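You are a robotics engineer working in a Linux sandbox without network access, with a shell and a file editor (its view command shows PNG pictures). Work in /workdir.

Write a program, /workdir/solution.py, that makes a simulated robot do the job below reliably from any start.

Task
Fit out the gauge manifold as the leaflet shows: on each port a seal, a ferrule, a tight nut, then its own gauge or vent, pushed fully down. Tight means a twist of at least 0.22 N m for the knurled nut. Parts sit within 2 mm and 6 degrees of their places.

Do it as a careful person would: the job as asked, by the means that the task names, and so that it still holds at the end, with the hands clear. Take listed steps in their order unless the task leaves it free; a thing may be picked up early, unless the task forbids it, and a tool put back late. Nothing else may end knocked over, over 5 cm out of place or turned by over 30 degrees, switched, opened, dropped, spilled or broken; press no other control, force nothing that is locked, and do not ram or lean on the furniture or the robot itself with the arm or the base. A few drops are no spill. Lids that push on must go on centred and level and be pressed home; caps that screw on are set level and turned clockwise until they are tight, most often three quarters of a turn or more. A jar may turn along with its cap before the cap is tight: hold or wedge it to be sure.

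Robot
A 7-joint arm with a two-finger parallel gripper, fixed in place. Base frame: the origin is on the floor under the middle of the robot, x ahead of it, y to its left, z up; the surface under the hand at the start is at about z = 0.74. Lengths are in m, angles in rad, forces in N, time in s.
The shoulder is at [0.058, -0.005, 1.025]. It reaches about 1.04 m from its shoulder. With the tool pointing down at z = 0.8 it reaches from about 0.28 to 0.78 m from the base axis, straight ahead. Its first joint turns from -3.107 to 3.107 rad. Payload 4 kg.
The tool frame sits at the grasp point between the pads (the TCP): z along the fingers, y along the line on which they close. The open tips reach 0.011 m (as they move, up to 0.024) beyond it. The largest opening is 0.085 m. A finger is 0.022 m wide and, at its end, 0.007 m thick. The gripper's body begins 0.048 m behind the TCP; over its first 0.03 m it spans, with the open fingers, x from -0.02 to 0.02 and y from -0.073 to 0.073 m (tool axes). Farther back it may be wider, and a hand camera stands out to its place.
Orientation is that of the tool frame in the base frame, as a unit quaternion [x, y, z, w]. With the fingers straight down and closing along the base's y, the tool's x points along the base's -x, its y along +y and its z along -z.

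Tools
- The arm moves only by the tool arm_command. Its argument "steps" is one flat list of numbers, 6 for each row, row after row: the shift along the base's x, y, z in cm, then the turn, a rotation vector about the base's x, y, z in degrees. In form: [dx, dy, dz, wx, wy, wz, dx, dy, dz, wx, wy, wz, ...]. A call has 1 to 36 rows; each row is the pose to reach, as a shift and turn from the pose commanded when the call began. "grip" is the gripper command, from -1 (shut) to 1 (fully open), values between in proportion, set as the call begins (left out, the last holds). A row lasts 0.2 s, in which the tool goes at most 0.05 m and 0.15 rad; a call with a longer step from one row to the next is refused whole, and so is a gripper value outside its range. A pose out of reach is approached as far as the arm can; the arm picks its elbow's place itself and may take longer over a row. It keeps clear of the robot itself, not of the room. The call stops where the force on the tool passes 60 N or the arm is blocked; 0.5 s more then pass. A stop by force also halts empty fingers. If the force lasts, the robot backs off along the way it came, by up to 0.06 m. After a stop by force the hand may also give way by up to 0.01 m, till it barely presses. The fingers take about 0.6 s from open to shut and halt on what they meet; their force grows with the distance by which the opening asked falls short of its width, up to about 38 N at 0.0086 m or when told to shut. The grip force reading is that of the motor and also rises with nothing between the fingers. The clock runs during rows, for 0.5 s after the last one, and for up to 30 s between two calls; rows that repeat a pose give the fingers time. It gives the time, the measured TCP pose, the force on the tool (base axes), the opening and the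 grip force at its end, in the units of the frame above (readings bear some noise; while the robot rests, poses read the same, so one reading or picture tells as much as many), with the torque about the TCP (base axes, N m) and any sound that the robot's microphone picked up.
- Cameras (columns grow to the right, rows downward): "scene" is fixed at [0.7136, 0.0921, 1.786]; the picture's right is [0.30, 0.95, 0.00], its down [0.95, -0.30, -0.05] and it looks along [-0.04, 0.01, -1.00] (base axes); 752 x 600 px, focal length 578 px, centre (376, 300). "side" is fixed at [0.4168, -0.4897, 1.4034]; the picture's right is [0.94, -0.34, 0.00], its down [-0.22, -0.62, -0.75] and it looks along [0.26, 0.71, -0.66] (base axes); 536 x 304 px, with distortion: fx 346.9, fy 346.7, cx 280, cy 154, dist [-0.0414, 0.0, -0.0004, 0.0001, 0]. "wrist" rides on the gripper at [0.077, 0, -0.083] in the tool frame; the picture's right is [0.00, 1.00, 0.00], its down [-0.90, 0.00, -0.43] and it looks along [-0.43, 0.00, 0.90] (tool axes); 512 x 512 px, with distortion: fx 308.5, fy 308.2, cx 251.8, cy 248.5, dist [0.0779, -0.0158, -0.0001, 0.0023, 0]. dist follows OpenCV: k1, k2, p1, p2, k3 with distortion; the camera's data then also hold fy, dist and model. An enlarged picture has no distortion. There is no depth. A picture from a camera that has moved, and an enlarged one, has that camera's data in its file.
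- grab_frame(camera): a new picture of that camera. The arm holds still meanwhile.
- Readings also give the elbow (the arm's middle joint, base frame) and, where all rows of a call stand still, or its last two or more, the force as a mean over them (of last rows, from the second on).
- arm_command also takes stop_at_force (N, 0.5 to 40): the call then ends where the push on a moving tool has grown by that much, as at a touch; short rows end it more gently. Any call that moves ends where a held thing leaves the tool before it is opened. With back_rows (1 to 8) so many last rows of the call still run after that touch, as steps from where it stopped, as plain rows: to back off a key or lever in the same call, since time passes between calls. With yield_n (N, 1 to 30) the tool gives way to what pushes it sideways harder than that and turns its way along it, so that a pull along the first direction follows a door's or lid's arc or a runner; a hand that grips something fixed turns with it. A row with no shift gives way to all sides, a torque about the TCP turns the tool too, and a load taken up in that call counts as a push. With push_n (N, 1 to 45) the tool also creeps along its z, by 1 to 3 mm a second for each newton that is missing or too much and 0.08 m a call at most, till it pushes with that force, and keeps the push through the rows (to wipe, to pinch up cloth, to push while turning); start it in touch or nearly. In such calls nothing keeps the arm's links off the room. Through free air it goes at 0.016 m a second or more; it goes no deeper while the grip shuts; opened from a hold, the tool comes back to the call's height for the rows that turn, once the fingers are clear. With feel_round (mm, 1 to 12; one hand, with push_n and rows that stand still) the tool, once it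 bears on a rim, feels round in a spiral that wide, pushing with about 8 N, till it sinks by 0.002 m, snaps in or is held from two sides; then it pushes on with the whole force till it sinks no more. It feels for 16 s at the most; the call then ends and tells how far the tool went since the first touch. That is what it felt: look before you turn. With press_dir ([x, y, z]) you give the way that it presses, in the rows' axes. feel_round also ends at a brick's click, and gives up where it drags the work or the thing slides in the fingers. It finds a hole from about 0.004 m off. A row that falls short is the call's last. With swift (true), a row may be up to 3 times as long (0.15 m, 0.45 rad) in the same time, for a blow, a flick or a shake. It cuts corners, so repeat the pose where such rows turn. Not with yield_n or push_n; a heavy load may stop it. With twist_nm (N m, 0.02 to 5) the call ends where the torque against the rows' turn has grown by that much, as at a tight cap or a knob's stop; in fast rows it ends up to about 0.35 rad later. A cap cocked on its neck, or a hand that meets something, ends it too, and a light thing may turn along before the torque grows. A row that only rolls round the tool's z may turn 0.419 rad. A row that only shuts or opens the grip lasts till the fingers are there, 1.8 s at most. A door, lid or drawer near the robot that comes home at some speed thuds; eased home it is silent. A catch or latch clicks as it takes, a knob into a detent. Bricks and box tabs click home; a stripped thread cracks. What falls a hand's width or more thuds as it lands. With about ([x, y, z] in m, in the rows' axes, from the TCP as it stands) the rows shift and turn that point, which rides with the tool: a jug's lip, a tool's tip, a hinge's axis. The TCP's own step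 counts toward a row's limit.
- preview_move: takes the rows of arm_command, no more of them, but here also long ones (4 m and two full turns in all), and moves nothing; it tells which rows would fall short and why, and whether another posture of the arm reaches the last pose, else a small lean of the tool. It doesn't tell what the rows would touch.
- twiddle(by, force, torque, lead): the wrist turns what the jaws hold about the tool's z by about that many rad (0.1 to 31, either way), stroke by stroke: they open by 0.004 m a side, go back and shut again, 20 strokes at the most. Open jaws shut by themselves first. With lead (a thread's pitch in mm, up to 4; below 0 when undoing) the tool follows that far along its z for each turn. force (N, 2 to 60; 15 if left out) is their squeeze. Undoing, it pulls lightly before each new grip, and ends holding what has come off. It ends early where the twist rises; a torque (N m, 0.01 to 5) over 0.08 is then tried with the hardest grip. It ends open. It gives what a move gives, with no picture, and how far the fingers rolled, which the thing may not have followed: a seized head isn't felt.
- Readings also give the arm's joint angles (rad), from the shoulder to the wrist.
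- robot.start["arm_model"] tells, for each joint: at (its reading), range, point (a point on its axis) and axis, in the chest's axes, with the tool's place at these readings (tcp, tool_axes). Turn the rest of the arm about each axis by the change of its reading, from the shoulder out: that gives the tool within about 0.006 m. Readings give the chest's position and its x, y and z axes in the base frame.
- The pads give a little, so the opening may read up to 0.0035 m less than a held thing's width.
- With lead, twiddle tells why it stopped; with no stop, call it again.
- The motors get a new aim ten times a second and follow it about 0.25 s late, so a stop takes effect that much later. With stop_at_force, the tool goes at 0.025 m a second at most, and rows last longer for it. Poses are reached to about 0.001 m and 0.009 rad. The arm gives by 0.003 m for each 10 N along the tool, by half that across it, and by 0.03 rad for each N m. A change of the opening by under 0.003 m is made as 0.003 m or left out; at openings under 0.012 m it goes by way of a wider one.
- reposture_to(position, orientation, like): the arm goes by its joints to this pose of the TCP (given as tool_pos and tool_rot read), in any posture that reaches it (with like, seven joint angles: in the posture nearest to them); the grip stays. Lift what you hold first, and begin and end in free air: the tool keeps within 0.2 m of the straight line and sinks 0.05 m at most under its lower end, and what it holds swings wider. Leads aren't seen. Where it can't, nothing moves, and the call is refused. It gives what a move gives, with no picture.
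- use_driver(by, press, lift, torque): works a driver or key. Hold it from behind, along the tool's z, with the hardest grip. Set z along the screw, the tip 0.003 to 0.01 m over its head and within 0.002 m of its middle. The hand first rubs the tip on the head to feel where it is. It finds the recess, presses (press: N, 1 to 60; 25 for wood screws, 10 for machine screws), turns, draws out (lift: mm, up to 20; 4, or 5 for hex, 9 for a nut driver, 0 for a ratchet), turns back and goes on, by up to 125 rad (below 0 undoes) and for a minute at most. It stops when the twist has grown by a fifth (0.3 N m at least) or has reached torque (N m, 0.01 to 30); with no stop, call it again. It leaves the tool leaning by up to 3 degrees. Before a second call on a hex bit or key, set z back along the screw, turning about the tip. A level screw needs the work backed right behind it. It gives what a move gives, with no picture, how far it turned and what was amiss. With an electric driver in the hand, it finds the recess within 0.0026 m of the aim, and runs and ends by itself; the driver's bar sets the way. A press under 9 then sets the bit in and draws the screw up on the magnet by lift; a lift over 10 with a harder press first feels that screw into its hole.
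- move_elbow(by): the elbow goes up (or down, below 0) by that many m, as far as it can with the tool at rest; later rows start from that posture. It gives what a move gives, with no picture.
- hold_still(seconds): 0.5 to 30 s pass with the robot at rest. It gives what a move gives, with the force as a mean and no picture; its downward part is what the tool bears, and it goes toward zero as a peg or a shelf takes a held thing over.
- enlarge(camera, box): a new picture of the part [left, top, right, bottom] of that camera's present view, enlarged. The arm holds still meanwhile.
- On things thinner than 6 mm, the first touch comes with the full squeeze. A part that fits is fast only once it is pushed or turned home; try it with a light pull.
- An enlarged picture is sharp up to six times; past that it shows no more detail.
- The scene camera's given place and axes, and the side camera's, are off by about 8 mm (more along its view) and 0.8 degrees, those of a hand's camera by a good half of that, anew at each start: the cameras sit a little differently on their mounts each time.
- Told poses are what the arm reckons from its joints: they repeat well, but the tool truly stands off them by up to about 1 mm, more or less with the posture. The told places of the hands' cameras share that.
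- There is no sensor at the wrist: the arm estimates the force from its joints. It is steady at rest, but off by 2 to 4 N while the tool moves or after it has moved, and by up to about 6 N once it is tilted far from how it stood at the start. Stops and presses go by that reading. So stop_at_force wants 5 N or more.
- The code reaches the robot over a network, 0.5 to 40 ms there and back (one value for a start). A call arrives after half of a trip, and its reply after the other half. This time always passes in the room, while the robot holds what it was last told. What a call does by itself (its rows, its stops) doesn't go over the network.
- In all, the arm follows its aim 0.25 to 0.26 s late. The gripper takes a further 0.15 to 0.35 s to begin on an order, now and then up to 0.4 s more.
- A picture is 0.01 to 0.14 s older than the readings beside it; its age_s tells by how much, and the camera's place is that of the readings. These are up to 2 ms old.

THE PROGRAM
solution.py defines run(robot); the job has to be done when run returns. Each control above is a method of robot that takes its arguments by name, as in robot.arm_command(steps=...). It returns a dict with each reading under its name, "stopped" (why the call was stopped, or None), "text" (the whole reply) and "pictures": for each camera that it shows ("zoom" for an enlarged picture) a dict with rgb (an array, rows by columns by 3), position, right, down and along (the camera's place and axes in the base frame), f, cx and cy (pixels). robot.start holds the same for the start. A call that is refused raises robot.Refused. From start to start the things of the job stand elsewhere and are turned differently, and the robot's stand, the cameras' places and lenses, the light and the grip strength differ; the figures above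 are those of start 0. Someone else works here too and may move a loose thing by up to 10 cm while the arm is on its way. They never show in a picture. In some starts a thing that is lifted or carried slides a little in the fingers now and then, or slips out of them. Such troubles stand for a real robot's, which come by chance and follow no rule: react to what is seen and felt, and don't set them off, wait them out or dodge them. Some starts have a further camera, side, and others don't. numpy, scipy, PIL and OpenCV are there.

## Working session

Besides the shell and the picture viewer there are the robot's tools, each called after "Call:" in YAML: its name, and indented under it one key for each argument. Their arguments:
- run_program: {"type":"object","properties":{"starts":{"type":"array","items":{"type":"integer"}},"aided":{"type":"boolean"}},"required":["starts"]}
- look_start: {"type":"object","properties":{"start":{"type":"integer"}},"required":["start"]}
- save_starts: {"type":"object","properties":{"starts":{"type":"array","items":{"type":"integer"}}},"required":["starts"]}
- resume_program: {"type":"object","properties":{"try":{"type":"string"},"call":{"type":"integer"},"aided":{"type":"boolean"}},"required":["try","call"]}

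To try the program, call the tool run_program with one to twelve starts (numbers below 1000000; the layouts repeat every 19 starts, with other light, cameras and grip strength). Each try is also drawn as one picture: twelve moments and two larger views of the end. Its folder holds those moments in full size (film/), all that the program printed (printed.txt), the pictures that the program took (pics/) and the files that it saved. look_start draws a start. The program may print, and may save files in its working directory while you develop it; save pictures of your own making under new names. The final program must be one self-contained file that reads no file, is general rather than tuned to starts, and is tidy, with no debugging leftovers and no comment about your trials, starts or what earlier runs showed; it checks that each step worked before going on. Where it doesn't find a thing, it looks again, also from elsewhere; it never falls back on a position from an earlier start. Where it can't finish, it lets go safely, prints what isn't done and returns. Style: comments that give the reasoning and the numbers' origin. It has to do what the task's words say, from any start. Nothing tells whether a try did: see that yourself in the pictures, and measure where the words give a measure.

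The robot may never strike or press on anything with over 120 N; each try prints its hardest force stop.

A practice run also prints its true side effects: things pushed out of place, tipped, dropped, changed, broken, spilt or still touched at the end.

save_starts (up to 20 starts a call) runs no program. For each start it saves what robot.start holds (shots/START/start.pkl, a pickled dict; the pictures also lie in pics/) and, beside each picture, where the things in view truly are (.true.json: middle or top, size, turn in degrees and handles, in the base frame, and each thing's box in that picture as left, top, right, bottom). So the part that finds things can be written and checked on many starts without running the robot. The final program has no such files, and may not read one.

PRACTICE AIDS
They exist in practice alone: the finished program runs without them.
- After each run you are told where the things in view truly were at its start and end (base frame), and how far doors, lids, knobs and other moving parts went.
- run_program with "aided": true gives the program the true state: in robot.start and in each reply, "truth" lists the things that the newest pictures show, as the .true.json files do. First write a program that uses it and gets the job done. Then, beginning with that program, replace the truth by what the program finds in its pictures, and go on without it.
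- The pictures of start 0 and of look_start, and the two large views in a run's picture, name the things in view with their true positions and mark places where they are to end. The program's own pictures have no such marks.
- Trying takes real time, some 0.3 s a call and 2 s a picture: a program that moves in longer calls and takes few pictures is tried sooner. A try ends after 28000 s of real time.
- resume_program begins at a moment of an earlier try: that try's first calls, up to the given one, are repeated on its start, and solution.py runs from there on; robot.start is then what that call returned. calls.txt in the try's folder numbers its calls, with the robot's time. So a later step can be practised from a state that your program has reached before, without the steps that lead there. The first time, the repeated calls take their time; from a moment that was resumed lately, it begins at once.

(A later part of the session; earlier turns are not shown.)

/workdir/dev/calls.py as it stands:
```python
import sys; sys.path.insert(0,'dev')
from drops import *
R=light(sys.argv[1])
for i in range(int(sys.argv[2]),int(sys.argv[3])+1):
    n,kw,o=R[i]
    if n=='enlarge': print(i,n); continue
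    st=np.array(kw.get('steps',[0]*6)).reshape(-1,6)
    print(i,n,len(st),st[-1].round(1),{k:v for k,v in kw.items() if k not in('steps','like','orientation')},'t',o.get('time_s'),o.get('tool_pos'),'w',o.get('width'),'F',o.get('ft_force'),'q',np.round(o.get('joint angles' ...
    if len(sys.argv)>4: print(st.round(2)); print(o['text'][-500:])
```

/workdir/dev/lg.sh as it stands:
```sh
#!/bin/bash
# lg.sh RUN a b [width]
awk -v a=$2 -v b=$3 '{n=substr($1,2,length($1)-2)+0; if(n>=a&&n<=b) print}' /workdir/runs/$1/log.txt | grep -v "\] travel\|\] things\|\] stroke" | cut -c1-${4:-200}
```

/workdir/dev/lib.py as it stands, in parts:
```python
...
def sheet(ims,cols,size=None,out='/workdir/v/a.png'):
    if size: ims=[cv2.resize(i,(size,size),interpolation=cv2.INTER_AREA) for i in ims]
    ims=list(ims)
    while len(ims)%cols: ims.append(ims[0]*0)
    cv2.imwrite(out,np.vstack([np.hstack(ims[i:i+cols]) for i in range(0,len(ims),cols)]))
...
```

```bash
cd /workdir; dev/lg.sh 036_start41 27 330 170 | grep -v "strays seal \[\]\|\] descend\|\] hold\|\] port"
```

```text
[29] rack 1.194 [ 0.7449 -0.1651  0.74  ]
[29] leaflet 0.8579 [ 0.6123 -0.5138  0.74  ] -140.9
[32] strays ferrule []
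[35] strays ferrule []
[38] strays ferrule []
[41] strays ferrule []
[44] strays ferrule []
[47] strays ferrule []
[49] search [] []
[49] ===== seal 0
[49] plan seal [ 0.3267 -0.4892  0.757 ] tilt 0 higher 0 room 9.768 21.77 cost 0.3589
[51] plan seal [ 0.3267 -0.4879  0.757 ] tilt 0 higher 0 room 9.768 21.77 cost 0.1448
[53] measure seal [ 0.3259 -0.4884  0.755 ] [-0.875  -0.5313  0.    ] 3.23 
[55] grip 0.0133 30.6 [1.2 0.7 1.3]
[66] seal 1 0
[66] inspect seal [0. 0. 0.]
[66] ===== seal 1
[66] plan seal [ 0.3567 -0.5667  0.757 ] tilt 0 higher 0 room 9.768 21.77 cost 0.2118
[68] plan seal [ 0.3567 -0.5679  0.757 ] tilt 0 higher 0 room 9.768 21.77 cost 0.1409
[70] measure seal [ 0.3557 -0.5678  0.755 ] [-1.      0.1562  0.    ] 3.342 
[72] grip 0.0133 34.3 [ 2.7  0.8 -0.3]
[83] seal 1 0
[83] inspect seal [0. 0. 0.]
[83] ===== seal 2
[83] plan seal [ 0.303  -0.5442  0.757 ] tilt 0 higher 0 room 9.768 21.77 cost 0.2378
[85] plan seal [ 0.3017 -0.5442  0.757 ] tilt 0 higher 0 room 9.768 21.77 cost 0.1439
[87] measure seal [ 0.3008 -0.5432  0.755 ] [-0.9062  0.9688  0.    ] 3.216 
[89] grip 0.0133 33.7 [-1.2  1.6  0.6]
[91] TEST DROP seal 0.6 [ 0.4671 -0.4399  0.8958]
[94] TROUBLE test drop
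[99] seal 0 0
[99] inspect seal None
[102] strays seal [(array([ 0.3349, -0.3307,  0.74  ]), -38, np.True_), (array([ 0.6083, -0.3221,  0.7657]), -131, np.True_)]
[105] strays seal [(array([ 0.1671, -0.3841,  0.74  ]), -61, np.True_), (array([ 0.502 , -0.4283,  0.74  ]), -99, np.True_)]
[108] strays seal [(array([ 0.8516, -0.0008,  0.74  ]), -50, np.True_)]
[111] strays seal [(array([ 0.2661, -0.0627,  0.74  ]), -36, np.True_), (array([ 0.2386, -0.1041,  0.74  ]), -36, np.True_), (array([ 0.3003, -0.2224,  0.74  ]), -150, np
[114] strays seal [(array([ 0.2712, -0.6646,  0.74  ]), 9, np.True_), (array([ 0.4792, -0.448 ,  0.795 ]), -37, np.False_), (array([ 0.5974, -0.3338,  0.7706]), -135, np.
[117] strays seal [(array([ 0.6164, -0.3152,  0.7705]), -131, np.True_), (array([ 0.4862, -0.4442,  0.7949]), -173, np.False_)]
[120] strays seal [(array([ 0.6308, -0.0078,  0.74  ]), 176, np.True_), (array([ 1.1166, -0.0101,  0.74  ]), -45, np.True_), (array([1.1337, 0.0071, 0.74  ]), -48, np.Tru
[123] strays seal [(array([0.3328, 0.0446, 0.74  ]), -112, np.True_), (array([ 0.3581, -0.0947,  0.74  ]), -1, np.True_), (array([0.4421, 0.2745, 0.74  ]), -145, np.True_
[126] strays seal [(array([ 0.4156, -0.4452,  0.7827]), -136, np.True_)]
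[129] strays seal [(array([ 0.3037, -0.4731,  0.74  ]), -75, np.True_), (array([ 0.1589, -0.5354,  0.74  ]), -69, np.True_)]
[129] search [] [('seal', array([0.8482, 0.0037, 0.742 ]))]
[131] TROUBLE there is no seal where one seemed to be
[135] seal 0 0
[135] inspect seal None
[138] strays seal [(array([ 0.6082, -0.3223,  0.7668]), -134, np.True_)]
[141] strays seal [(array([ 0.1672, -0.3817,  0.74  ]), -61, np.True_), (array([ 0.5018, -0.428 ,  0.74  ]), -99, np.True_)]
[144] strays seal [(array([ 0.8514, -0.    ,  0.74  ]), -50, np.True_), (array([0.9129, 0.0577, 0.74  ]), -49, np.True_)]
[147] strays seal [(array([ 0.2688, -0.0658,  0.74  ]), -43, np.True_), (array([ 0.1826, -0.1962,  0.74  ]), -37, np.True_), (array([ 0.2997, -0.2234,  0.74  ]), -151, np
[150] strays seal [(array([ 0.2744, -0.6646,  0.74  ]), 9, np.True_), (array([ 0.4812, -0.4472,  0.7949]), -64, np.False_), (array([ 0.5972, -0.334 ,  0.7717]), -135, np.
[153] strays seal [(array([ 0.6157, -0.3156,  0.7693]), -131, np.True_), (array([ 0.4932, -0.4384,  0.7668]), -131, np.True_), (array([ 0.4863, -0.4438,  0.7949]), -177, 
[156] strays seal [(array([ 0.6305, -0.0068,  0.74  ]), -9, np.True_), (array([ 1.1166, -0.0102,  0.74  ]), -45, np.True_), (array([1.1342, 0.0078, 0.74  ]), -45, np.True
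[159] strays seal [(array([0.3318, 0.0457, 0.74  ]), -110, np.True_), (array([ 0.3427, -0.041 ,  0.74  ]), -1, np.True_), (array([ 0.3571, -0.0926,  0.74  ]), -1, np.True
[162] strays seal [(array([ 0.1816, -0.1855,  0.74  ]), 109, np.True_), (array([ 0.0554, -0.2449,  0.74  ]), 123, np.True_), (array([ 0.1314, -0.3082,  0.74  ]), -136, np
[165] strays seal [(array([ 0.3058, -0.4749,  0.74  ]), -75, np.True_), (array([ 0.1617, -0.5372,  0.74  ]), -69, np.True_)]
[165] search [] [('seal', array([ 0.4932, -0.4384,  0.7688]))]
[167] strays seal [(array([ 0.477 , -0.4455,  0.7956]), -142, np.True_)]
[167] righting seal [ 0.477  -0.4455  0.7956] steep True flip False rise 3 0 tilt 0 0 seat [ 0.2155 -0.4841  0.74  ]
[172] TROUBLE the fingers missed the fallen seal
[177] seal 0 0
[177] inspect seal None
[180] strays seal [(array([ 0.3343, -0.3322,  0.74  ]), -38, np.True_), (array([ 0.6081, -0.3223,  0.7669]), -131, np.True_)]
[183] strays seal [(array([ 0.1941, -0.3366,  0.74  ]), -151, np.True_), (array([ 0.3029, -0.2991,  0.74  ]), -62, np.True_), (array([ 0.1671, -0.3801,  0.74  ]), -63, np
[186] strays seal [(array([ 0.5168, -0.03  ,  0.74  ]), -13, np.True_), (array([ 0.4947, -0.1869,  0.74  ]), -12, np.True_), (array([ 0.8515, -0.    ,  0.74  ]), -50, np.
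[189] strays seal [(array([ 0.1849, -0.194 ,  0.74  ]), -35, np.True_), (array([ 0.4449, -0.4177,  0.7705]), -135, np.True_)]
[192] strays seal [(array([ 0.48  , -0.4471,  0.7949]), -48, np.False_), (array([ 0.5977, -0.3335,  0.7705]), -135, np.True_)]
[195] strays seal [(array([ 0.6164, -0.315 ,  0.7669]), -131, np.True_)]
[198] strays seal [(array([ 0.5837, -0.1621,  0.74  ]), -53, np.True_), (array([0.9241, 0.0483, 0.74  ]), -34, np.True_), (array([ 1.0687, -0.0372,  0.74  ]), -91, np.Tru
[201] strays seal [(array([0.3369, 0.0419, 0.74  ]), -94, np.True_), (array([ 0.3401, -0.0418,  0.74  ]), -1, np.True_), (array([0.442 , 0.2744, 0.74  ]), -143, np.True_)
[204] strays seal [(array([ 0.4183, -0.4431,  0.7815]), -135, np.True_)]
[207] strays seal [(array([ 0.3055, -0.4761,  0.74  ]), -75, np.True_), (array([ 0.1598, -0.536 ,  0.74  ]), -69, np.True_)]
[207] search [] [('seal', array([0.8484, 0.0043, 0.742 ]))]
[209] TROUBLE there is no seal where one seemed to be
[213] seal 0 0
[213] inspect seal None
[216] strays seal [(array([ 0.607 , -0.3235,  0.7693]), -132, np.True_)]
[219] strays seal [(array([ 0.1954, -0.3351,  0.74  ]), -151, np.True_), (array([ 0.1663, -0.3802,  0.74  ]), -61, np.True_), (array([ 0.5018, -0.4279,  0.74  ]), -97, np
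[222] strays seal [(array([ 0.5153, -0.0313,  0.74  ]), 167, np.True_), (array([0.8499, 0.0022, 0.74  ]), -50, np.True_)]
[225] strays seal [(array([ 0.1836, -0.1964,  0.74  ]), -35, np.True_)]
[228] strays seal [(array([ 0.2739, -0.6644,  0.74  ]), 9, np.True_), (array([ 0.4812, -0.4473,  0.796 ]), -64, np.False_), (array([ 0.5971, -0.3343,  0.7717]), -136, np.
[231] strays seal [(array([ 0.6159, -0.3154,  0.7681]), -132, np.True_), (array([ 0.4942, -0.4376,  0.7681]), -131, np.True_), (array([ 0.4857, -0.444 ,  0.795 ]), -177, 
[234] strays seal [(array([0.9228, 0.0497, 0.74  ]), -34, np.True_), (array([ 1.0685, -0.0371,  0.74  ]), -94, np.True_), (array([ 1.1167, -0.0104,  0.74  ]), -45, np.Tru
[237] strays seal [(array([0.3326, 0.0451, 0.74  ]), -111, np.True_), (array([ 0.3611, -0.0929,  0.74  ]), -3, np.True_), (array([0.4429, 0.2746, 0.74  ]), -142, np.True_
[240] strays seal [(array([ 0.4164, -0.4445,  0.7827]), -134, np.True_)]
[243] strays seal [(array([ 0.1574, -0.4981,  0.74  ]), -140, np.True_)]
[243] search [] [('seal', array([ 0.4857, -0.444 ,  0.797 ]))]
[245] strays seal [(array([ 0.4762, -0.4463,  0.7957]), -144, np.True_)]
[245] righting seal [ 0.4762 -0.4463  0.7957] steep True flip False rise 1.5 0 tilt 0 0 seat [ 0.2155 -0.4841  0.74  ]
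[250] TROUBLE the fingers missed the fallen seal
[255] seal 0 0
[255] inspect seal None
[258] strays seal [(array([ 0.334 , -0.3329,  0.74  ]), -38, np.True_), (array([ 0.606 , -0.3245,  0.7669]), -131, np.True_)]
[261] strays seal [(array([ 0.302 , -0.3013,  0.74  ]), -62, np.True_), (array([ 0.1666, -0.382 ,  0.74  ]), -61, np.True_), (array([ 0.48  , -0.4482,  0.7948]), -96, np.
[264] strays seal [(array([ 0.4983, -0.0514,  0.74  ]), -103, np.True_), (array([ 0.5189, -0.0307,  0.74  ]), -13, np.True_), (array([ 0.6399, -0.2607,  0.7778]), -42, np
[267] strays seal [(array([ 0.4444, -0.4185,  0.7705]), -134, np.True_)]
[270] strays seal [(array([ 0.2736, -0.6626,  0.74  ]), 9, np.True_), (array([ 0.5984, -0.333 ,  0.7705]), -135, np.True_)]
[273] strays seal [(array([ 0.6156, -0.3157,  0.7681]), -131, np.True_), (array([ 0.4931, -0.4387,  0.7681]), -131, np.True_), (array([ 0.4859, -0.4439,  0.795 ]), -173, 
[276] strays seal [(array([ 0.5849, -0.163 ,  0.74  ]), -42, np.True_), (array([ 0.6147, -0.1645,  0.74  ]), -7, np.True_), (array([1.0246, 0.1404, 0.74  ]), -22, np.True
[279] strays seal [(array([0.3332, 0.0454, 0.74  ]), -111, np.True_), (array([0.4415, 0.2745, 0.74  ]), -139, np.True_), (array([ 0.6021, -0.2588,  0.7815]), -135, np.Tru
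[282] strays seal [(array([ 0.0562, -0.2463,  0.74  ]), 120, np.True_), (array([ 0.4174, -0.4434,  0.7827]), -135, np.True_), (array([ 0.3882, -0.4735,  0.7522]), -135, n
[285] strays seal [(array([ 0.3053, -0.4751,  0.74  ]), -75, np.True_), (array([ 0.16  , -0.5355,  0.74  ]), -69, np.True_)]
[285] search [] [('seal', array([ 0.606 , -0.3245,  0.7689]))]
[287] strays seal [(array([ 0.6223, -0.2928,  0.8156]), -115, np.True_), (array([ 0.6127, -0.317 ,  0.7583]), -135, np.True_)]
[287] TROUBLE there is no room to take the fallen seal
[291] seal 0 0
[291] inspect seal None
[294] strays seal [(array([ 0.3356, -0.3327,  0.74  ]), -38, np.True_), (array([ 0.6098, -0.3207,  0.7657]), -135, np.True_)]
[297] strays seal [(array([ 0.1918, -0.3384,  0.74  ]), -151, np.True_), (array([ 0.1664, -0.3817,  0.74  ]), -61, np.True_), (array([ 0.4807, -0.4482,  0.7949]), -94, np
[300] strays seal [(array([ 0.4658, -0.1691,  0.74  ]), -80, np.True_), (array([ 0.5139, -0.0298,  0.74  ]), -178, np.True_), (array([ 0.4963, -0.1859,  0.74  ]), -12, np
[303] strays seal [(array([ 0.4443, -0.4182,  0.7717]), -134, np.True_)]
[306] strays seal [(array([ 0.4806, -0.4481,  0.7949]), -73, np.False_), (array([ 0.5975, -0.3337,  0.7705]), -135, np.True_)]
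[309] strays seal [(array([ 0.6162, -0.3154,  0.7669]), -135, np.True_), (array([ 0.4883, -0.4437,  0.7949]), -177, np.True_)]
[312] strays seal [(array([ 0.5863, -0.1609,  0.74  ]), -54, np.True_), (array([ 0.6358, -0.0083,  0.74  ]), 176, np.True_), (array([0.9228, 0.0494, 0.74  ]), -35, np.Tru
[315] strays seal [(array([0.3322, 0.0451, 0.74  ]), -111, np.True_), (array([ 0.3416, -0.0415,  0.74  ]), -1, np.True_), (array([ 0.358 , -0.0925,  0.74  ]), -1, np.True
[318] strays seal [(array([ 0.418 , -0.4432,  0.7827]), -135, np.True_)]
[321] strays seal [(array([ 0.3047, -0.4773,  0.74  ]), -76, np.True_), (array([ 0.1582, -0.5341,  0.74  ]), -69, np.True_)]
[321] search [] [('seal', array([0.9228, 0.0494, 0.742 ]))]
[323] TROUBLE there is no seal where one seemed to be
[327] seal 0 0
[327] inspect seal None
[330] strays seal [(array([ 0.3934, -0.2081,  0.74  ]), -129, np.True_), (array([ 0.3352, -0.3321,  0.74  ]), -38, np.True_), (array([ 0.607 , -0.3234,  0.7668]), -132, n
```

```bash
cd /workdir; python3 - <<'E'
import sys; sys.path.insert(0,'dev')
from lib import *
fs=['p0102_zoom','p0105_zoom','p0114_zoom','p0117_zoom','p0167_zoom','p0120_zoom','p0108_zoom','p0123_zoom','p0126_zoom']
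sheet([cv2.imread(f'runs/036_start41/{f}.jpg') for f in fs if os.path.exists(f'runs/036_start41/{f}.jpg')],3,480)
E
python3 dev/calls.py 036_start41 166 172; cat runs/036_start41/printed.txt
```

```text
166 arm_command 11 [ 16.6  28.7 -10.4   1.7   1.1  25.3] {} t 227.8 [0.4752, -0.4197, 0.8899] w 0.036 F [0.4, -0.7, 2.3] q [-0.44  0.64  0.56  1.65 -0.59  0.65  0.49] 
167 enlarge
168 arm_command 14 [ 0.2 -2.6 -0.1  1.3 21.9 82.7] {'grip': -0.15294117647058825} t 239.0 [0.4772, -0.4459, 0.8887] w 0.036 F [-1.0, 1.8, 1.4] q [-0.7   0.85  0.25  1.08 -0.19  1.24  1.61] 
169 arm_command 6 [-0.   0.  -4.5  0.1 -0.  -0. ] {} t 240.7 [0.4769, -0.4457, 0.8439] w 0.036 F [0.1, 0.0, 1.1] q [-0.71  0.89  0.23  1.13 -0.2   1.13  1.62] 
170 arm_command 13 [ 0.   0.  -2.4 -0.   0.  -0. ] {'stop_at_force': 7} t 243.8 [0.4768, -0.4458, 0.8205] w 0.036 F [0.8, -0.7, 1.9] q [-0.72  0.92  0.22  1.16 -0.21  1.09  1.62] 
171 arm_command 1 [0 0 0 0 0 0] {'grip': -1.0} t 245.1 [0.4768, -0.4458, 0.8205] w 0.0 F [0.7, -0.8, 1.8] q [-0.72  0.92  0.22  1.16 -0.21  1.09  1.62] 
172 arm_command 1 [0 0 0 0 0 0] {'grip': -0.15294117647058825} t 246.4 [0.4768, -0.4458, 0.8205] w 0.036 F [0.7, -0.8, 1.7] q [-0.72  0.92  0.22  1.16 -0.21  1.09  1.62] 
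Not done on port 1 from the end cap: ferrule, nut, tightening, vent fitting
Not done on port 2 from the end cap: ferrule, nut, tightening, cold cathode gauge
Not done on port 3 from the end cap: seal, ferrule, nut, tightening, thermocouple gauge
Not done on port 4 from the end cap: seal, ferrule, nut, tightening, thermal gauge
calls 1812 wall 2457
```

View /workdir/v/a.png

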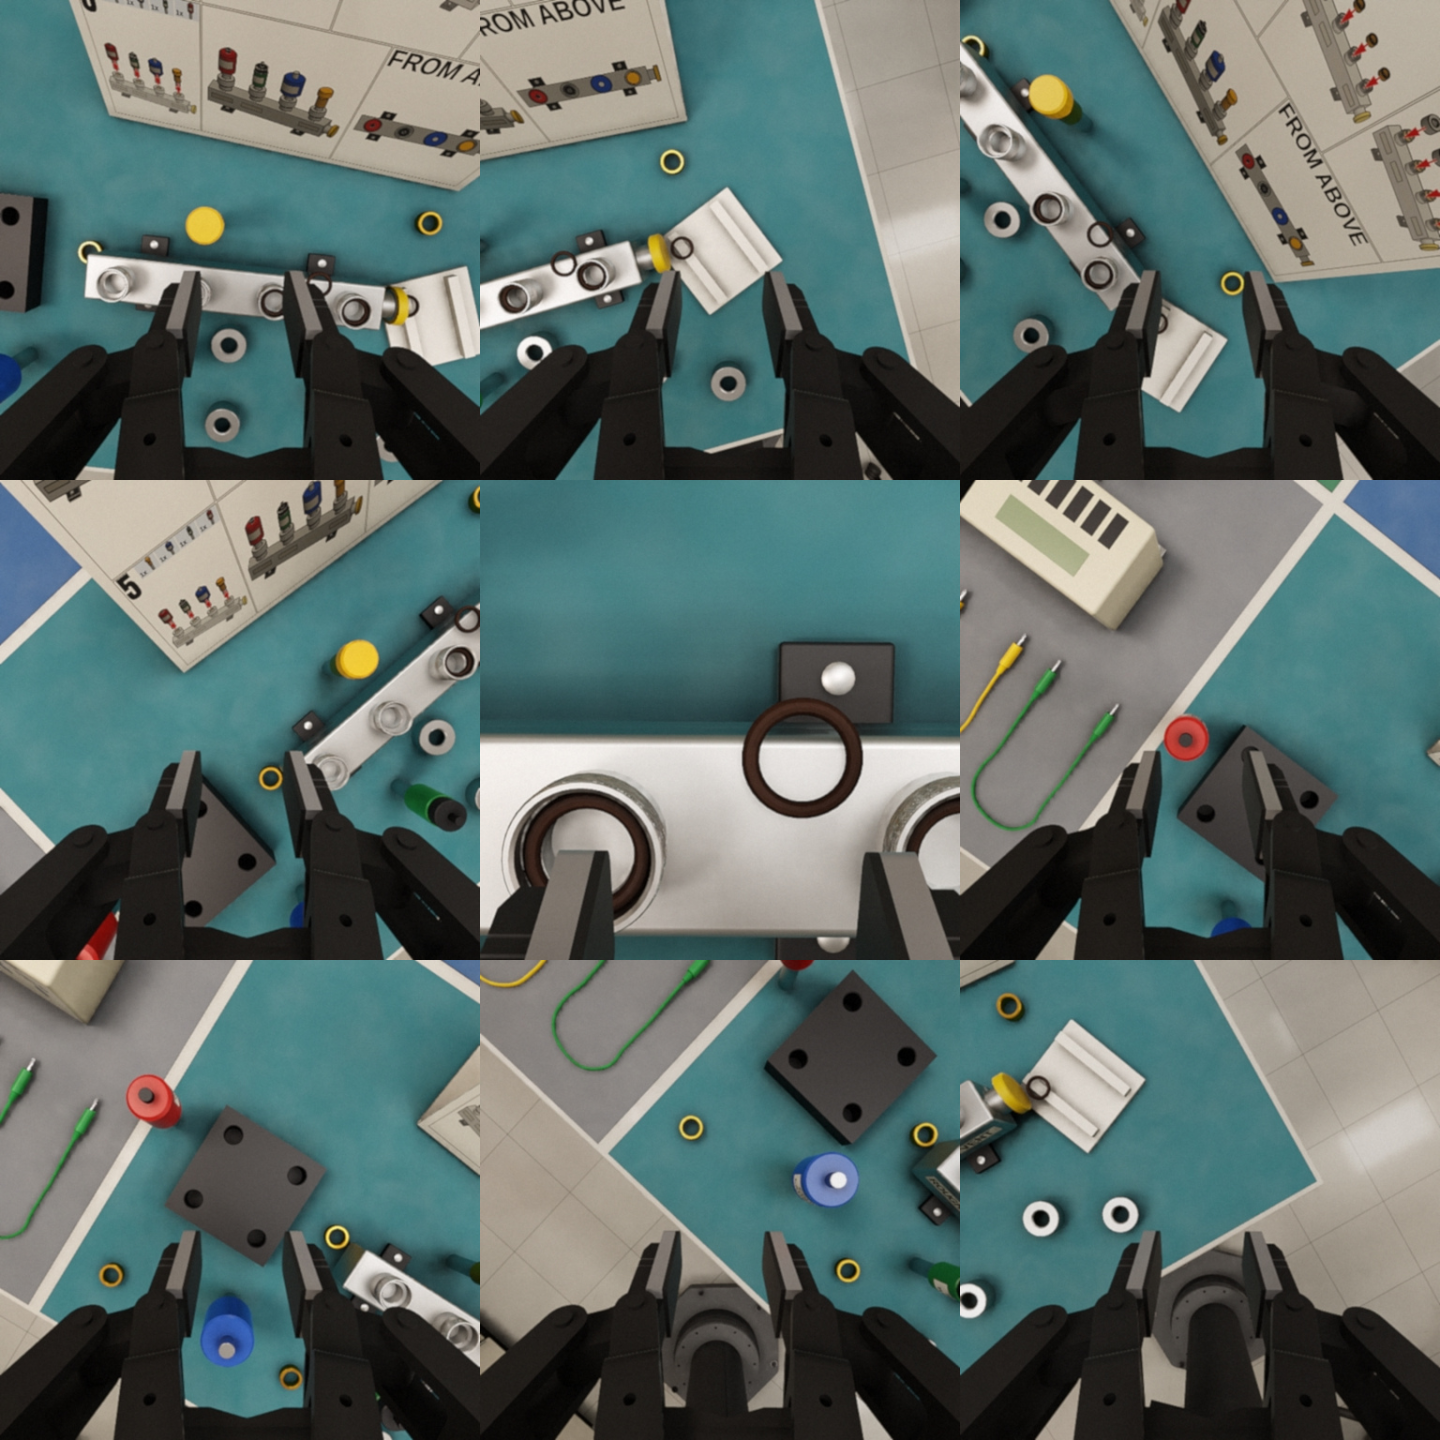

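```bash
cd /workdir; for s in 46 56 49 50 44; do echo "#### $s"; grep -n "TEST DROP\|TROUBLE\|righting\|\] search\|pinch\|=====\|STOP" runs/036_start$s/log.txt | cut -d: -f2- | cut -c1-150 | awk 'NR<=48'; done
```

```text
#### 46
[43] search [] []
[43] ===== seal 0
[60] ===== seal 1
[68] TEST DROP seal 0.85 [ 0.5146 -0.327   0.8989]
[71] TROUBLE test drop
[106] search [] [('seal', array([ 0.6338, -0.2267,  0.773 ]))]
[108] TROUBLE there is no room to take the fallen seal
[142] search [] [('seal', array([ 0.6344, -0.2262,  0.773 ]))]
[144] TROUBLE there is no room to take the fallen seal
[178] search [] [('seal', array([ 0.4412, -0.3493,  0.7492]))]
[180] righting seal [ 0.4498 -0.3765  0.7956] steep True flip False rise 3 0 tilt 0 0 seat [ 0.3498 -0.307   0.74  ]
[185] TROUBLE the fingers missed the fallen seal
[220] search [] [('seal', array([ 0.4421, -0.3486,  0.748 ]))]
[222] righting seal [ 0.449  -0.3754  0.7957] steep True flip False rise 1.5 0 tilt 0 0 seat [ 0.3498 -0.307   0.74  ]
[227] TROUBLE the fingers missed the fallen seal
[262] search [] [('seal', array([ 0.6381, -0.1521,  0.7432]))]
[264] righting seal [ 0.6506 -0.1693  0.8158] steep True flip False rise 0 [0.0035 0.0061 0.    ] tilt -40 0 seat [ 0.3498 -0.307   0.74  ]
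[269] TROUBLE the fingers missed the fallen seal
[304] search [] [('seal', array([ 0.1593, -0.4191,  0.742 ]))]
[306] TROUBLE there is no seal where one seemed to be
[342] search [] [('seal', array([ 0.638 , -0.1528,  0.742 ]))]
[344] righting seal [ 0.6509 -0.1686  0.8157] steep True flip False rise 0 [0.0035 0.0061 0.    ] tilt -40 0 seat [ 0.3498 -0.307   0.74  ]
[349] TROUBLE the fingers missed the fallen seal
[384] search [] [('seal', array([ 0.5339, -0.2575,  0.7837]))]
[386] righting seal [ 0.5395 -0.2814  0.816 ] steep True flip False rise 0 [0.0035 0.0061 0.    ] tilt -40 0 seat [ 0.3498 -0.307   0.74  ]
[391] TROUBLE the fingers missed the fallen seal
[426] search [] [('seal', array([ 0.4274, -0.3626,  0.7849]))]
[428] TROUBLE there is no seal where one seemed to be
[462] search [] [('seal', array([1.122 , 0.0651, 0.742 ]))]
[464] TROUBLE there is no seal where one seemed to be
[498] search [] [('seal', array([ 0.1588, -0.4179,  0.742 ]))]
[500] TROUBLE there is no seal where one seemed to be
[502] ===== seal 2
[534] search [] [('seal', array([1.1225, 0.0642, 0.742 ]))]
[536] TROUBLE there is no seal where one seemed to be
[570] search [] [('seal', array([ 0.5333, -0.258 ,  0.7838]))]
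[572] righting seal [ 0.5396 -0.2815  0.8158] steep True flip False rise 0 [0.0035 0.0061 0.    ] tilt -40 0 seat [ 0.3498 -0.307   0.74  ]
[577] TROUBLE the fingers missed the fallen seal
[612] search [] [('seal', array([0.4485, 0.34  , 0.742 ]))]
[614] TROUBLE there is no seal where one seemed to be
[650] search [] [('seal', array([1.0589, 0.2468, 0.742 ]))]
[652] TROUBLE there is no seal where one seemed to be
[686] search [] [('seal', array([1.0589, 0.2469, 0.742 ]))]
[688] TROUBLE there is no seal where one seemed to be
[722] search [] [('seal', array([ 0.6001, -0.0977,  0.742 ]))]
[724] TROUBLE there is no seal where one seemed to be
[758] search [] [('seal', array([ 0.6005, -0.0985,  0.742 ]))]
[760] TROUBLE there is no seal where one seemed to be
#### 56
[27] search [] []
[27] ===== seal 0
[44] ===== seal 1
[52] TEST DROP seal 0.3 [ 0.7085 -0.1063  0.8925]
[55] TROUBLE test drop
[65] search [] []
[82] ===== seal 2
[93] STOP [-0.3856  0.2132 -0.2004] 7 [ 0.13  0.98 -0.28  0.92  0.24  1.28 -0.71] [ 0.24  0.96  0.    0.92  0.    1.26 -0.59] [-1.2, 0.4, -0.1] stoppe
[93] TROUBLE stopped in row 7: the held thing left the tool; the commanded pose is now the measured one
[103] TEST DROP seal 0 [0.597  0.1488 0.8889]
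[106] TROUBLE test drop
[134] search [] []
[140] TROUBLE the fingers missed the seal
[146] TROUBLE there is no seal where one seemed to be
[169] STOP [-0.2354  0.0307 -0.1898] 9 [ 0.13  0.68 -0.4   1.48  0.29  1.04 -0.43] [ 0.37  0.63  0.    1.49 -0.    1.01 -0.2 ] [-0.8, 1.3, -1.1] stopp
[169] TROUBLE stopped in row 9: the held thing left the tool; the commanded pose is now the measured one
[189] ===== seal 3
[191] TROUBLE there is no seal where one seemed to be
[195] TROUBLE there is no seal where one seemed to be
[199] TROUBLE there is no seal where one seemed to be
[203] righting seal [ 0.7149 -0.099   0.7456] steep False flip False rise 0 [0.    0.007 0.   ] tilt 65 0 seat [0.5446 0.4707 0.7399]
[207] pinch 0.0129 35.9 [-0.1  2.7  0.6]
[209] STOP [ 136.2014 -380.7536    1.9781] 36 [ 0.04  1.22 -0.19  0.32 -0.12  2.05  0.39] [ 0.07  1.19  0.    0.38 -0.28  2.03  0.44] [0.7, -0.7, -0.7
[209] TROUBLE the arm fell short
[210] STOP [ 47.9811 -89.705    4.2784] 25 [ 1.18  1.32  0.48  0.47  0.4   1.79 -1.48] [ 1.08  1.32  0.    0.45  0.82  1.87 -1.57] [-0.1, 1.2, 0.5] st
[211] TROUBLE the seal has slipped out
[246] search [] [('seal', array([ 0.6594, -0.0214,  0.784 ]))]
[248] TROUBLE there is no seal where one seemed to be
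[282] search [] [('seal', array([ 0.6596, -0.0332,  0.7466]))]
[284] righting seal [ 0.6837 -0.048   0.7954] steep True flip False rise 3 0 tilt 0 0 seat [0.5446 0.4707 0.7399]
[289] TROUBLE the fingers missed the fallen seal
[324] search [] [('seal', array([ 0.249 , -0.1363,  0.7419]))]
[326] righting seal [ 0.2461 -0.135   0.7399] steep True flip False rise 0 0 tilt -40 0 seat [0.5446 0.4707 0.7399]
[331] TROUBLE the fingers missed the fallen seal
[334] ===== ferrule 0
[364] search [] [('seal', array([0.7085, 0.2109, 0.7699]))]
[366] righting seal [0.6991 0.2313 0.8156] steep True flip False rise 0 [0.007 0.    0.   ] tilt 40 0 seat [0.5446 0.4707 0.7399]
[371] TROUBLE the fingers missed the fallen seal
[406] search [] [('seal', array([0.7085, 0.2122, 0.7699]))]
[408] TROUBLE there is no room to take the fallen seal
[440] search [] [('seal', array([ 0.2478, -0.1355,  0.7419]))]
[442] righting seal [ 0.248  -0.1344  0.7399] steep True flip False rise 0 0 tilt -40 0 seat [0.5446 0.4707 0.7399]
[447] TROUBLE the fingers missed the fallen seal
[480] search [] [('seal', array([0.6586, 0.2422, 0.7419]))]
[482] TROUBLE there is no room to take the fallen seal
[514] search [] [('seal', array([ 0.498 , -0.2795,  0.7419]))]
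[516] TROUBLE there is no seal where one seemed to be
[548] search [] [('seal', array([ 0.4969, -0.2785,  0.7419]))]
#### 49
[27] search [] []
[27] ===== seal 0
[35] TEST DROP seal 0.85 [ 0.5872 -0.0326  0.8991]
[38] TROUBLE test drop
[58] ===== seal 1
[65] STOP [ 0.2226 -0.066  -0.0941] 8 [-0.36  0.85 -0.2   1.08  0.15  1.23  0.12] [-0.27  0.84  0.    1.08 -0.    1.23  0.21] [-0.7, 0.4, -2.4] stoppe
[65] TROUBLE stopped in row 8: the held thing left the tool; the commanded pose is now the measured one
[76] TEST DROP seal 0.6 [ 0.6247 -0.037   0.8961]
[79] TROUBLE test drop
[99] ===== seal 2
[105] TROUBLE the fingers missed the seal
[126] ===== seal 3
[128] righting seal [ 0.6345 -0.1304  0.74  ] steep False flip False rise 0 [0.    0.007 0.   ] tilt -40 0 seat [0.4052 0.4089 0.74  ]
[132] pinch 0.0124 41.3 [-0.3  0.8  4.8]
[159] ===== ferrule 0
[167] TEST DROP ferrule 0.85 [0.5723 0.0102 0.896 ]
[170] TROUBLE test drop
[205] search [] [('ferrule', array([0.5329, 0.0885, 0.745 ]))]
[207] righting ferrule [0.5358 0.0929 0.74  ] steep True flip False rise 0 0 tilt 0 0 seat [0.4648 0.1288 0.74  ]
[211] pinch 0.01 40.9 [-0.1  2.  -0.8]
[240] ===== ferrule 1
[257] ===== ferrule 2
[264] TEST DROP ferrule 0 [ 0.4765 -0.0009  0.8911]
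[267] TROUBLE test drop
[287] ===== ferrule 3
[294] STOP [-0.4816  0.1389 -4.1694] 9 [ 0.23  0.65 -0.78  1.72  0.53  0.99  1.77] [ 0.73  0.51  0.    1.74 -0.    0.89  2.25] [0.8, 3.0, -2.9] stoppe
[294] TROUBLE stopped in row 8: the held thing left the tool; the commanded pose is now the measured one
[314] ===== nut 0
[322] TEST DROP nut 0.3 [ 0.5407 -0.0573  0.8898]
[325] TROUBLE test drop
[345] ===== tightening 0
[380] ===== nut 1
[397] ===== tightening 1
[432] ===== nut 2
[440] TEST DROP nut 0.85 [0.5832 0.1701 0.8946]
[443] TROUBLE test drop
[478] search [] [('nut', array([ 0.7807, -0.6199,  0.749 ]))]
[480] TROUBLE there is no nut where one seemed to be
[514] search [] [('nut', array([ 0.7811, -0.6194,  0.749 ]))]
[516] TROUBLE there is no nut where one seemed to be
[550] search [] [('nut', array([0.3835, 0.6586, 0.749 ]))]
[552] TROUBLE there is no nut where one seemed to be
[586] search [] [('nut', array([0.3826, 0.6568, 0.749 ]))]
[588] TROUBLE there is no nut where one seemed to be
[622] search [] [('nut', array([ 0.8335, -0.3209,  0.749 ]))]
[624] TROUBLE there is no nut where one seemed to be
[658] search [] [('nut', array([ 0.8338, -0.3204,  0.749 ]))]
[661] TROUBLE there is no nut where one seemed to be
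#### 50
[47] search ['vent fitting'] []
[47] ===== seal 0
[54] TEST DROP seal 0 [ 0.6723 -0.098   0.8887]
[57] TROUBLE test drop
[67] TEST DROP seal 0 [ 0.6563 -0.0402  0.8894]
[70] TROUBLE test drop
[79] TROUBLE the fingers missed the seal
[109] search ['vent fitting'] []
[128] righting seal [0.5863 0.141  0.816 ] steep False flip False rise 1.5 0 tilt 0 0 seat [0.4247 0.2617 0.7401]
[132] pinch 0.002 19.6 [2.4 1.8 3. ]
[161] ===== seal 1
[165] TROUBLE the seal does not lie as it seemed to
[200] search ['vent fitting'] [('seal', array([0.6085, 0.1354, 0.7672]))]
[202] TROUBLE there is no seal where one seemed to be
[230] search ['vent fitting'] []
[249] ===== seal 2
[281] search ['vent fitting'] [('seal', array([0.3304, 0.6487, 0.7421]))]
[283] righting seal [0.3339 0.6253 0.7401] steep True flip False rise 0 0 tilt 0 0 seat [0.4247 0.2617 0.7401]
[287] pinch 0.0256 25.1 [1.2 1.3 5. ]
[302] righting seal [ 0.6766 -0.1184  0.746 ] steep False flip False rise 0 [-0.    -0.007  0.   ] tilt -40 0 seat [0.464  0.1215 0.7401]
[306] pinch 0.012 24.8 [ 1.5 -0.6  0.2]
[334] ===== seal 3
[350] search [] []
[352] TROUBLE the seal does not stay where it is seen
[370] search [] []
[374] TROUBLE the seal does not lie as it seemed to
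[393] search [] []
[395] TROUBLE the seal does not stay where it is seen
[413] search [] []
[415] TROUBLE the seal does not stay where it is seen
[433] search [] []
[435] TROUBLE the seal does not stay where it is seen
[453] search [] []
[455] TROUBLE the seal does not stay where it is seen
[473] search [] []
[475] TROUBLE the seal does not stay where it is seen
[493] search [] []
[495] TROUBLE the seal does not stay where it is seen
[513] search [] []
[517] TROUBLE the seal does not lie as it seemed to
[536] search [] []
[540] TROUBLE the seal does not lie as it seemed to
[559] search [] []
[563] TROUBLE the seal does not lie as it seemed to
[582] search [] []
[584] TROUBLE the seal does not stay where it is seen
[586] ===== ferrule 0
[600] search [] []
#### 44
[27] search [] []
[27] ===== seal 0
[44] ===== seal 1
[61] ===== seal 2
[78] ===== seal 3
[85] TEST DROP seal 0 [ 0.6899 -0.141   0.889 ]
[88] TROUBLE test drop
[95] righting seal [ 0.6908 -0.1648  0.7459] steep False flip False rise 0 [-0.    -0.007  0.   ] tilt -40 0 seat [0.4744 0.5113 0.7401]
[99] pinch 0.012 28.1 [ 1.4 -0.8 -1.2]
[116] TEST DROP seal 0.6 [0.5777 0.4143 0.8952]
[119] TROUBLE test drop
[139] ===== ferrule 0
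[147] TEST DROP ferrule 0.6 [0.6084 0.2021 0.8952]
[150] TROUBLE test drop
[185] search [] [('ferrule', array([0.5529, 0.2253, 0.7451]))]
[187] righting ferrule [0.5575 0.228  0.7401] steep True flip False rise 0 0 tilt 0 0 seat [0.4744 0.5113 0.7401]
[191] pinch 0.028 27.6 [1.1 1.1 1.6]
[232] search [] [('ferrule', array([0.4699, 0.5161, 0.7451]))]
[234] righting ferrule [0.4746 0.5107 0.7401] steep True flip False rise 0 0 tilt 0 0 seat [0.4744 0.5113 0.7401]
[238] pinch 0.01 27.7 [2.6 0.9 1. ]
[258] TEST DROP ferrule 0.3 [0.5689 0.3879 0.8931]
[261] TROUBLE test drop
[281] ===== ferrule 1
[300] ===== ferrule 2
[317] ===== ferrule 3
[334] ===== nut 0
[342] TEST DROP nut 0.85 [0.6486 0.1003 0.8939]
[345] TROUBLE test drop
[367] ===== tightening 0
[402] ===== nut 1
[410] TEST DROP nut 0.85 [0.6283 0.1215 0.8944]
[413] TROUBLE test drop
[448] search [] [('nut', array([0.1169, 0.5478, 0.7491]))]
[450] TROUBLE there is no nut where one seemed to be
[484] search [] [('nut', array([0.1186, 0.5475, 0.7491]))]
[486] TROUBLE there is no nut where one seemed to be
[520] search [] [('nut', array([0.3712, 0.4264, 0.7491]))]
[522] TROUBLE there is no nut where one seemed to be
[556] search [] [('nut', array([0.3705, 0.4274, 0.7491]))]
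[558] TROUBLE there is no nut where one seemed to be
[592] search ['nut'] []
[609] ===== tightening 1
[644] ===== nut 2
[663] ===== tightening 2
[698] ===== nut 3
[730] search [] [('nut', array([ 0.7215, -0.2352,  0.7491]))]
[732] TROUBLE there is no nut where one seemed to be
[766] search ['nut'] []
```

```bash
cd /workdir; dev/lg.sh 036_start46 68 108 200 | cut -c1-220; grep "things" runs/036_start46/log.txt | sed -n 12,14p; python3 - <<'E'
import sys; sys.path.insert(0,'dev')
from lib import *
fs=['46/p0079','46/p0091','46/p0094','56/p0142','56/p0146','56/p0191','49/p0445','49/p0451','49/p0466']
for f in fs: print(f, os.path.exists(f'runs/036_start{f}_zoom.jpg'))
sheet([cv2.imread(f'runs/036_start{f}_zoom.jpg') for f in fs if os.path.exists(f'runs/036_start{f}_zoom.jpg')],3,480)
E
```

```text
[68] TEST DROP seal 0.85 [ 0.5146 -0.327   0.8989]
[71] TROUBLE test drop
[76] seal 0 0
[76] inspect seal None
[79] strays seal [(array([ 0.6437, -0.2163,  0.7687]), -136, np.True_), (array([ 0.7822, -0.1459,  0.74  ]), -135, np.True_)]
[82] strays seal []
[85] strays seal [(array([0.8856, 0.1076, 0.74  ]), -52, np.True_), (array([0.992 , 0.1916, 0.74  ]), -34, np.True_)]
[88] strays seal [(array([ 0.2373, -0.1208,  0.74  ]), 163, np.True_), (array([ 0.4801, -0.3113,  0.7722]), -135, np.True_), (array([ 0.5346, -0.2541,  0.74  ]), -131, np.True_), (array([ 0.5369, -0.2
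[91] strays seal [(array([ 0.505 , -0.3559,  0.771 ]), -137, np.True_), (array([ 0.6338, -0.2267,  0.771 ]), -134, np.True_), (array([ 0.6295, -0.192 ,  0.8056]), -104, np.True_)]
[94] strays seal [(array([ 0.5247, -0.3362,  0.771 ]), -133, np.True_)]
[97] strays seal [(array([1.1223, 0.0649, 0.74  ]), -45, np.True_)]
[100] strays seal []
[103] strays seal [(array([ 0.4531, -0.3374,  0.7829]), -133, np.True_), (array([ 0.4422, -0.3486,  0.746 ]), -123, np.True_), (array([ 0.4275, -0.3624,  0.7829]), 176, np.True_)]
[106] strays seal []
[106] search [] [('seal', array([ 0.6338, -0.2267,  0.773 ]))]
[108] strays seal [(array([ 0.5977, -0.2342,  0.8158]), -26, np.True_), (array([ 0.6469, -0.1883,  0.8158]), -178, np.True_), (array([ 0.6501, -0.192 ,  0.8158]), -161, np.True_), (array([ 0.6479, -0.
[108] TROUBLE there is no room to take the fallen seal
[45] things thermal(0.440 -0.120 0.89) thermoc(0.726 -0.165 0.79) nut(0.510 -0.237 0.92) ferrule(0.618 -0.319 1.44) ferrule(0.695 -0.282 1.39) vent fi(0.644 0.050 0.94) cold ca(0.700 0.109 0.92) nut(0.512 -0.047 1.27) ferrule(0.862 0.033 1.41) ferrule(0.603 0.015 1.38) nut(0.250 -0.287 1.37) nut(0.514 -0.437 0.84) seal(0.361 -0.491 1.33) seal(0.345 -0.433 1.30) seal(0.304 -0.507 1.29) seal(0.287 -0.449 1.28)
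[62] things thermal(0.440 -0.120 0.89) thermoc(0.726 -0.165 0.79) nut(0.510 -0.237 0.92) ferrule(0.618 -0.319 1.44) ferrule(0.695 -0.282 1.39) vent fi(0.644 0.050 0.94) cold ca(0.700 0.109 0.92) nut(0.512 -0.047 1.27) ferrule(0.862 0.033 1.41) ferrule(0.603 0.015 1.38) nut(0.251 -0.289 1.27) nut(0.513 -0.437 1.27) seal(0.362 -0.491 1.28) seal(0.304 -0.507 1.26) seal(0.288 -0.450 1.00)
[74] things thermal(0.440 -0.120 0.89) thermoc(0.726 -0.165 0.79) nut(0.510 -0.237 0.92) vent fi(0.644 0.050 0.94) cold ca(0.700 0.109 0.92) nut(0.512 -0.047 1.27) ferrule(0.862 0.033 1.41) ferrule(0.603 0.015 1.38) nut(0.251 -0.289 1.27) seal(0.304 -0.507 1.26) nut(0.517 -0.437 1.50) ferrule(0.618 -0.318 1.43) ferrule(0.695 -0.282 1.39) seal(0.290 -0.447 1.38)
46/p0079 True
46/p0091 True
46/p0094 True
56/p0142 False
56/p0146 True
56/p0191 True
49/p0445 False
49/p0451 True
49/p0466 True
```

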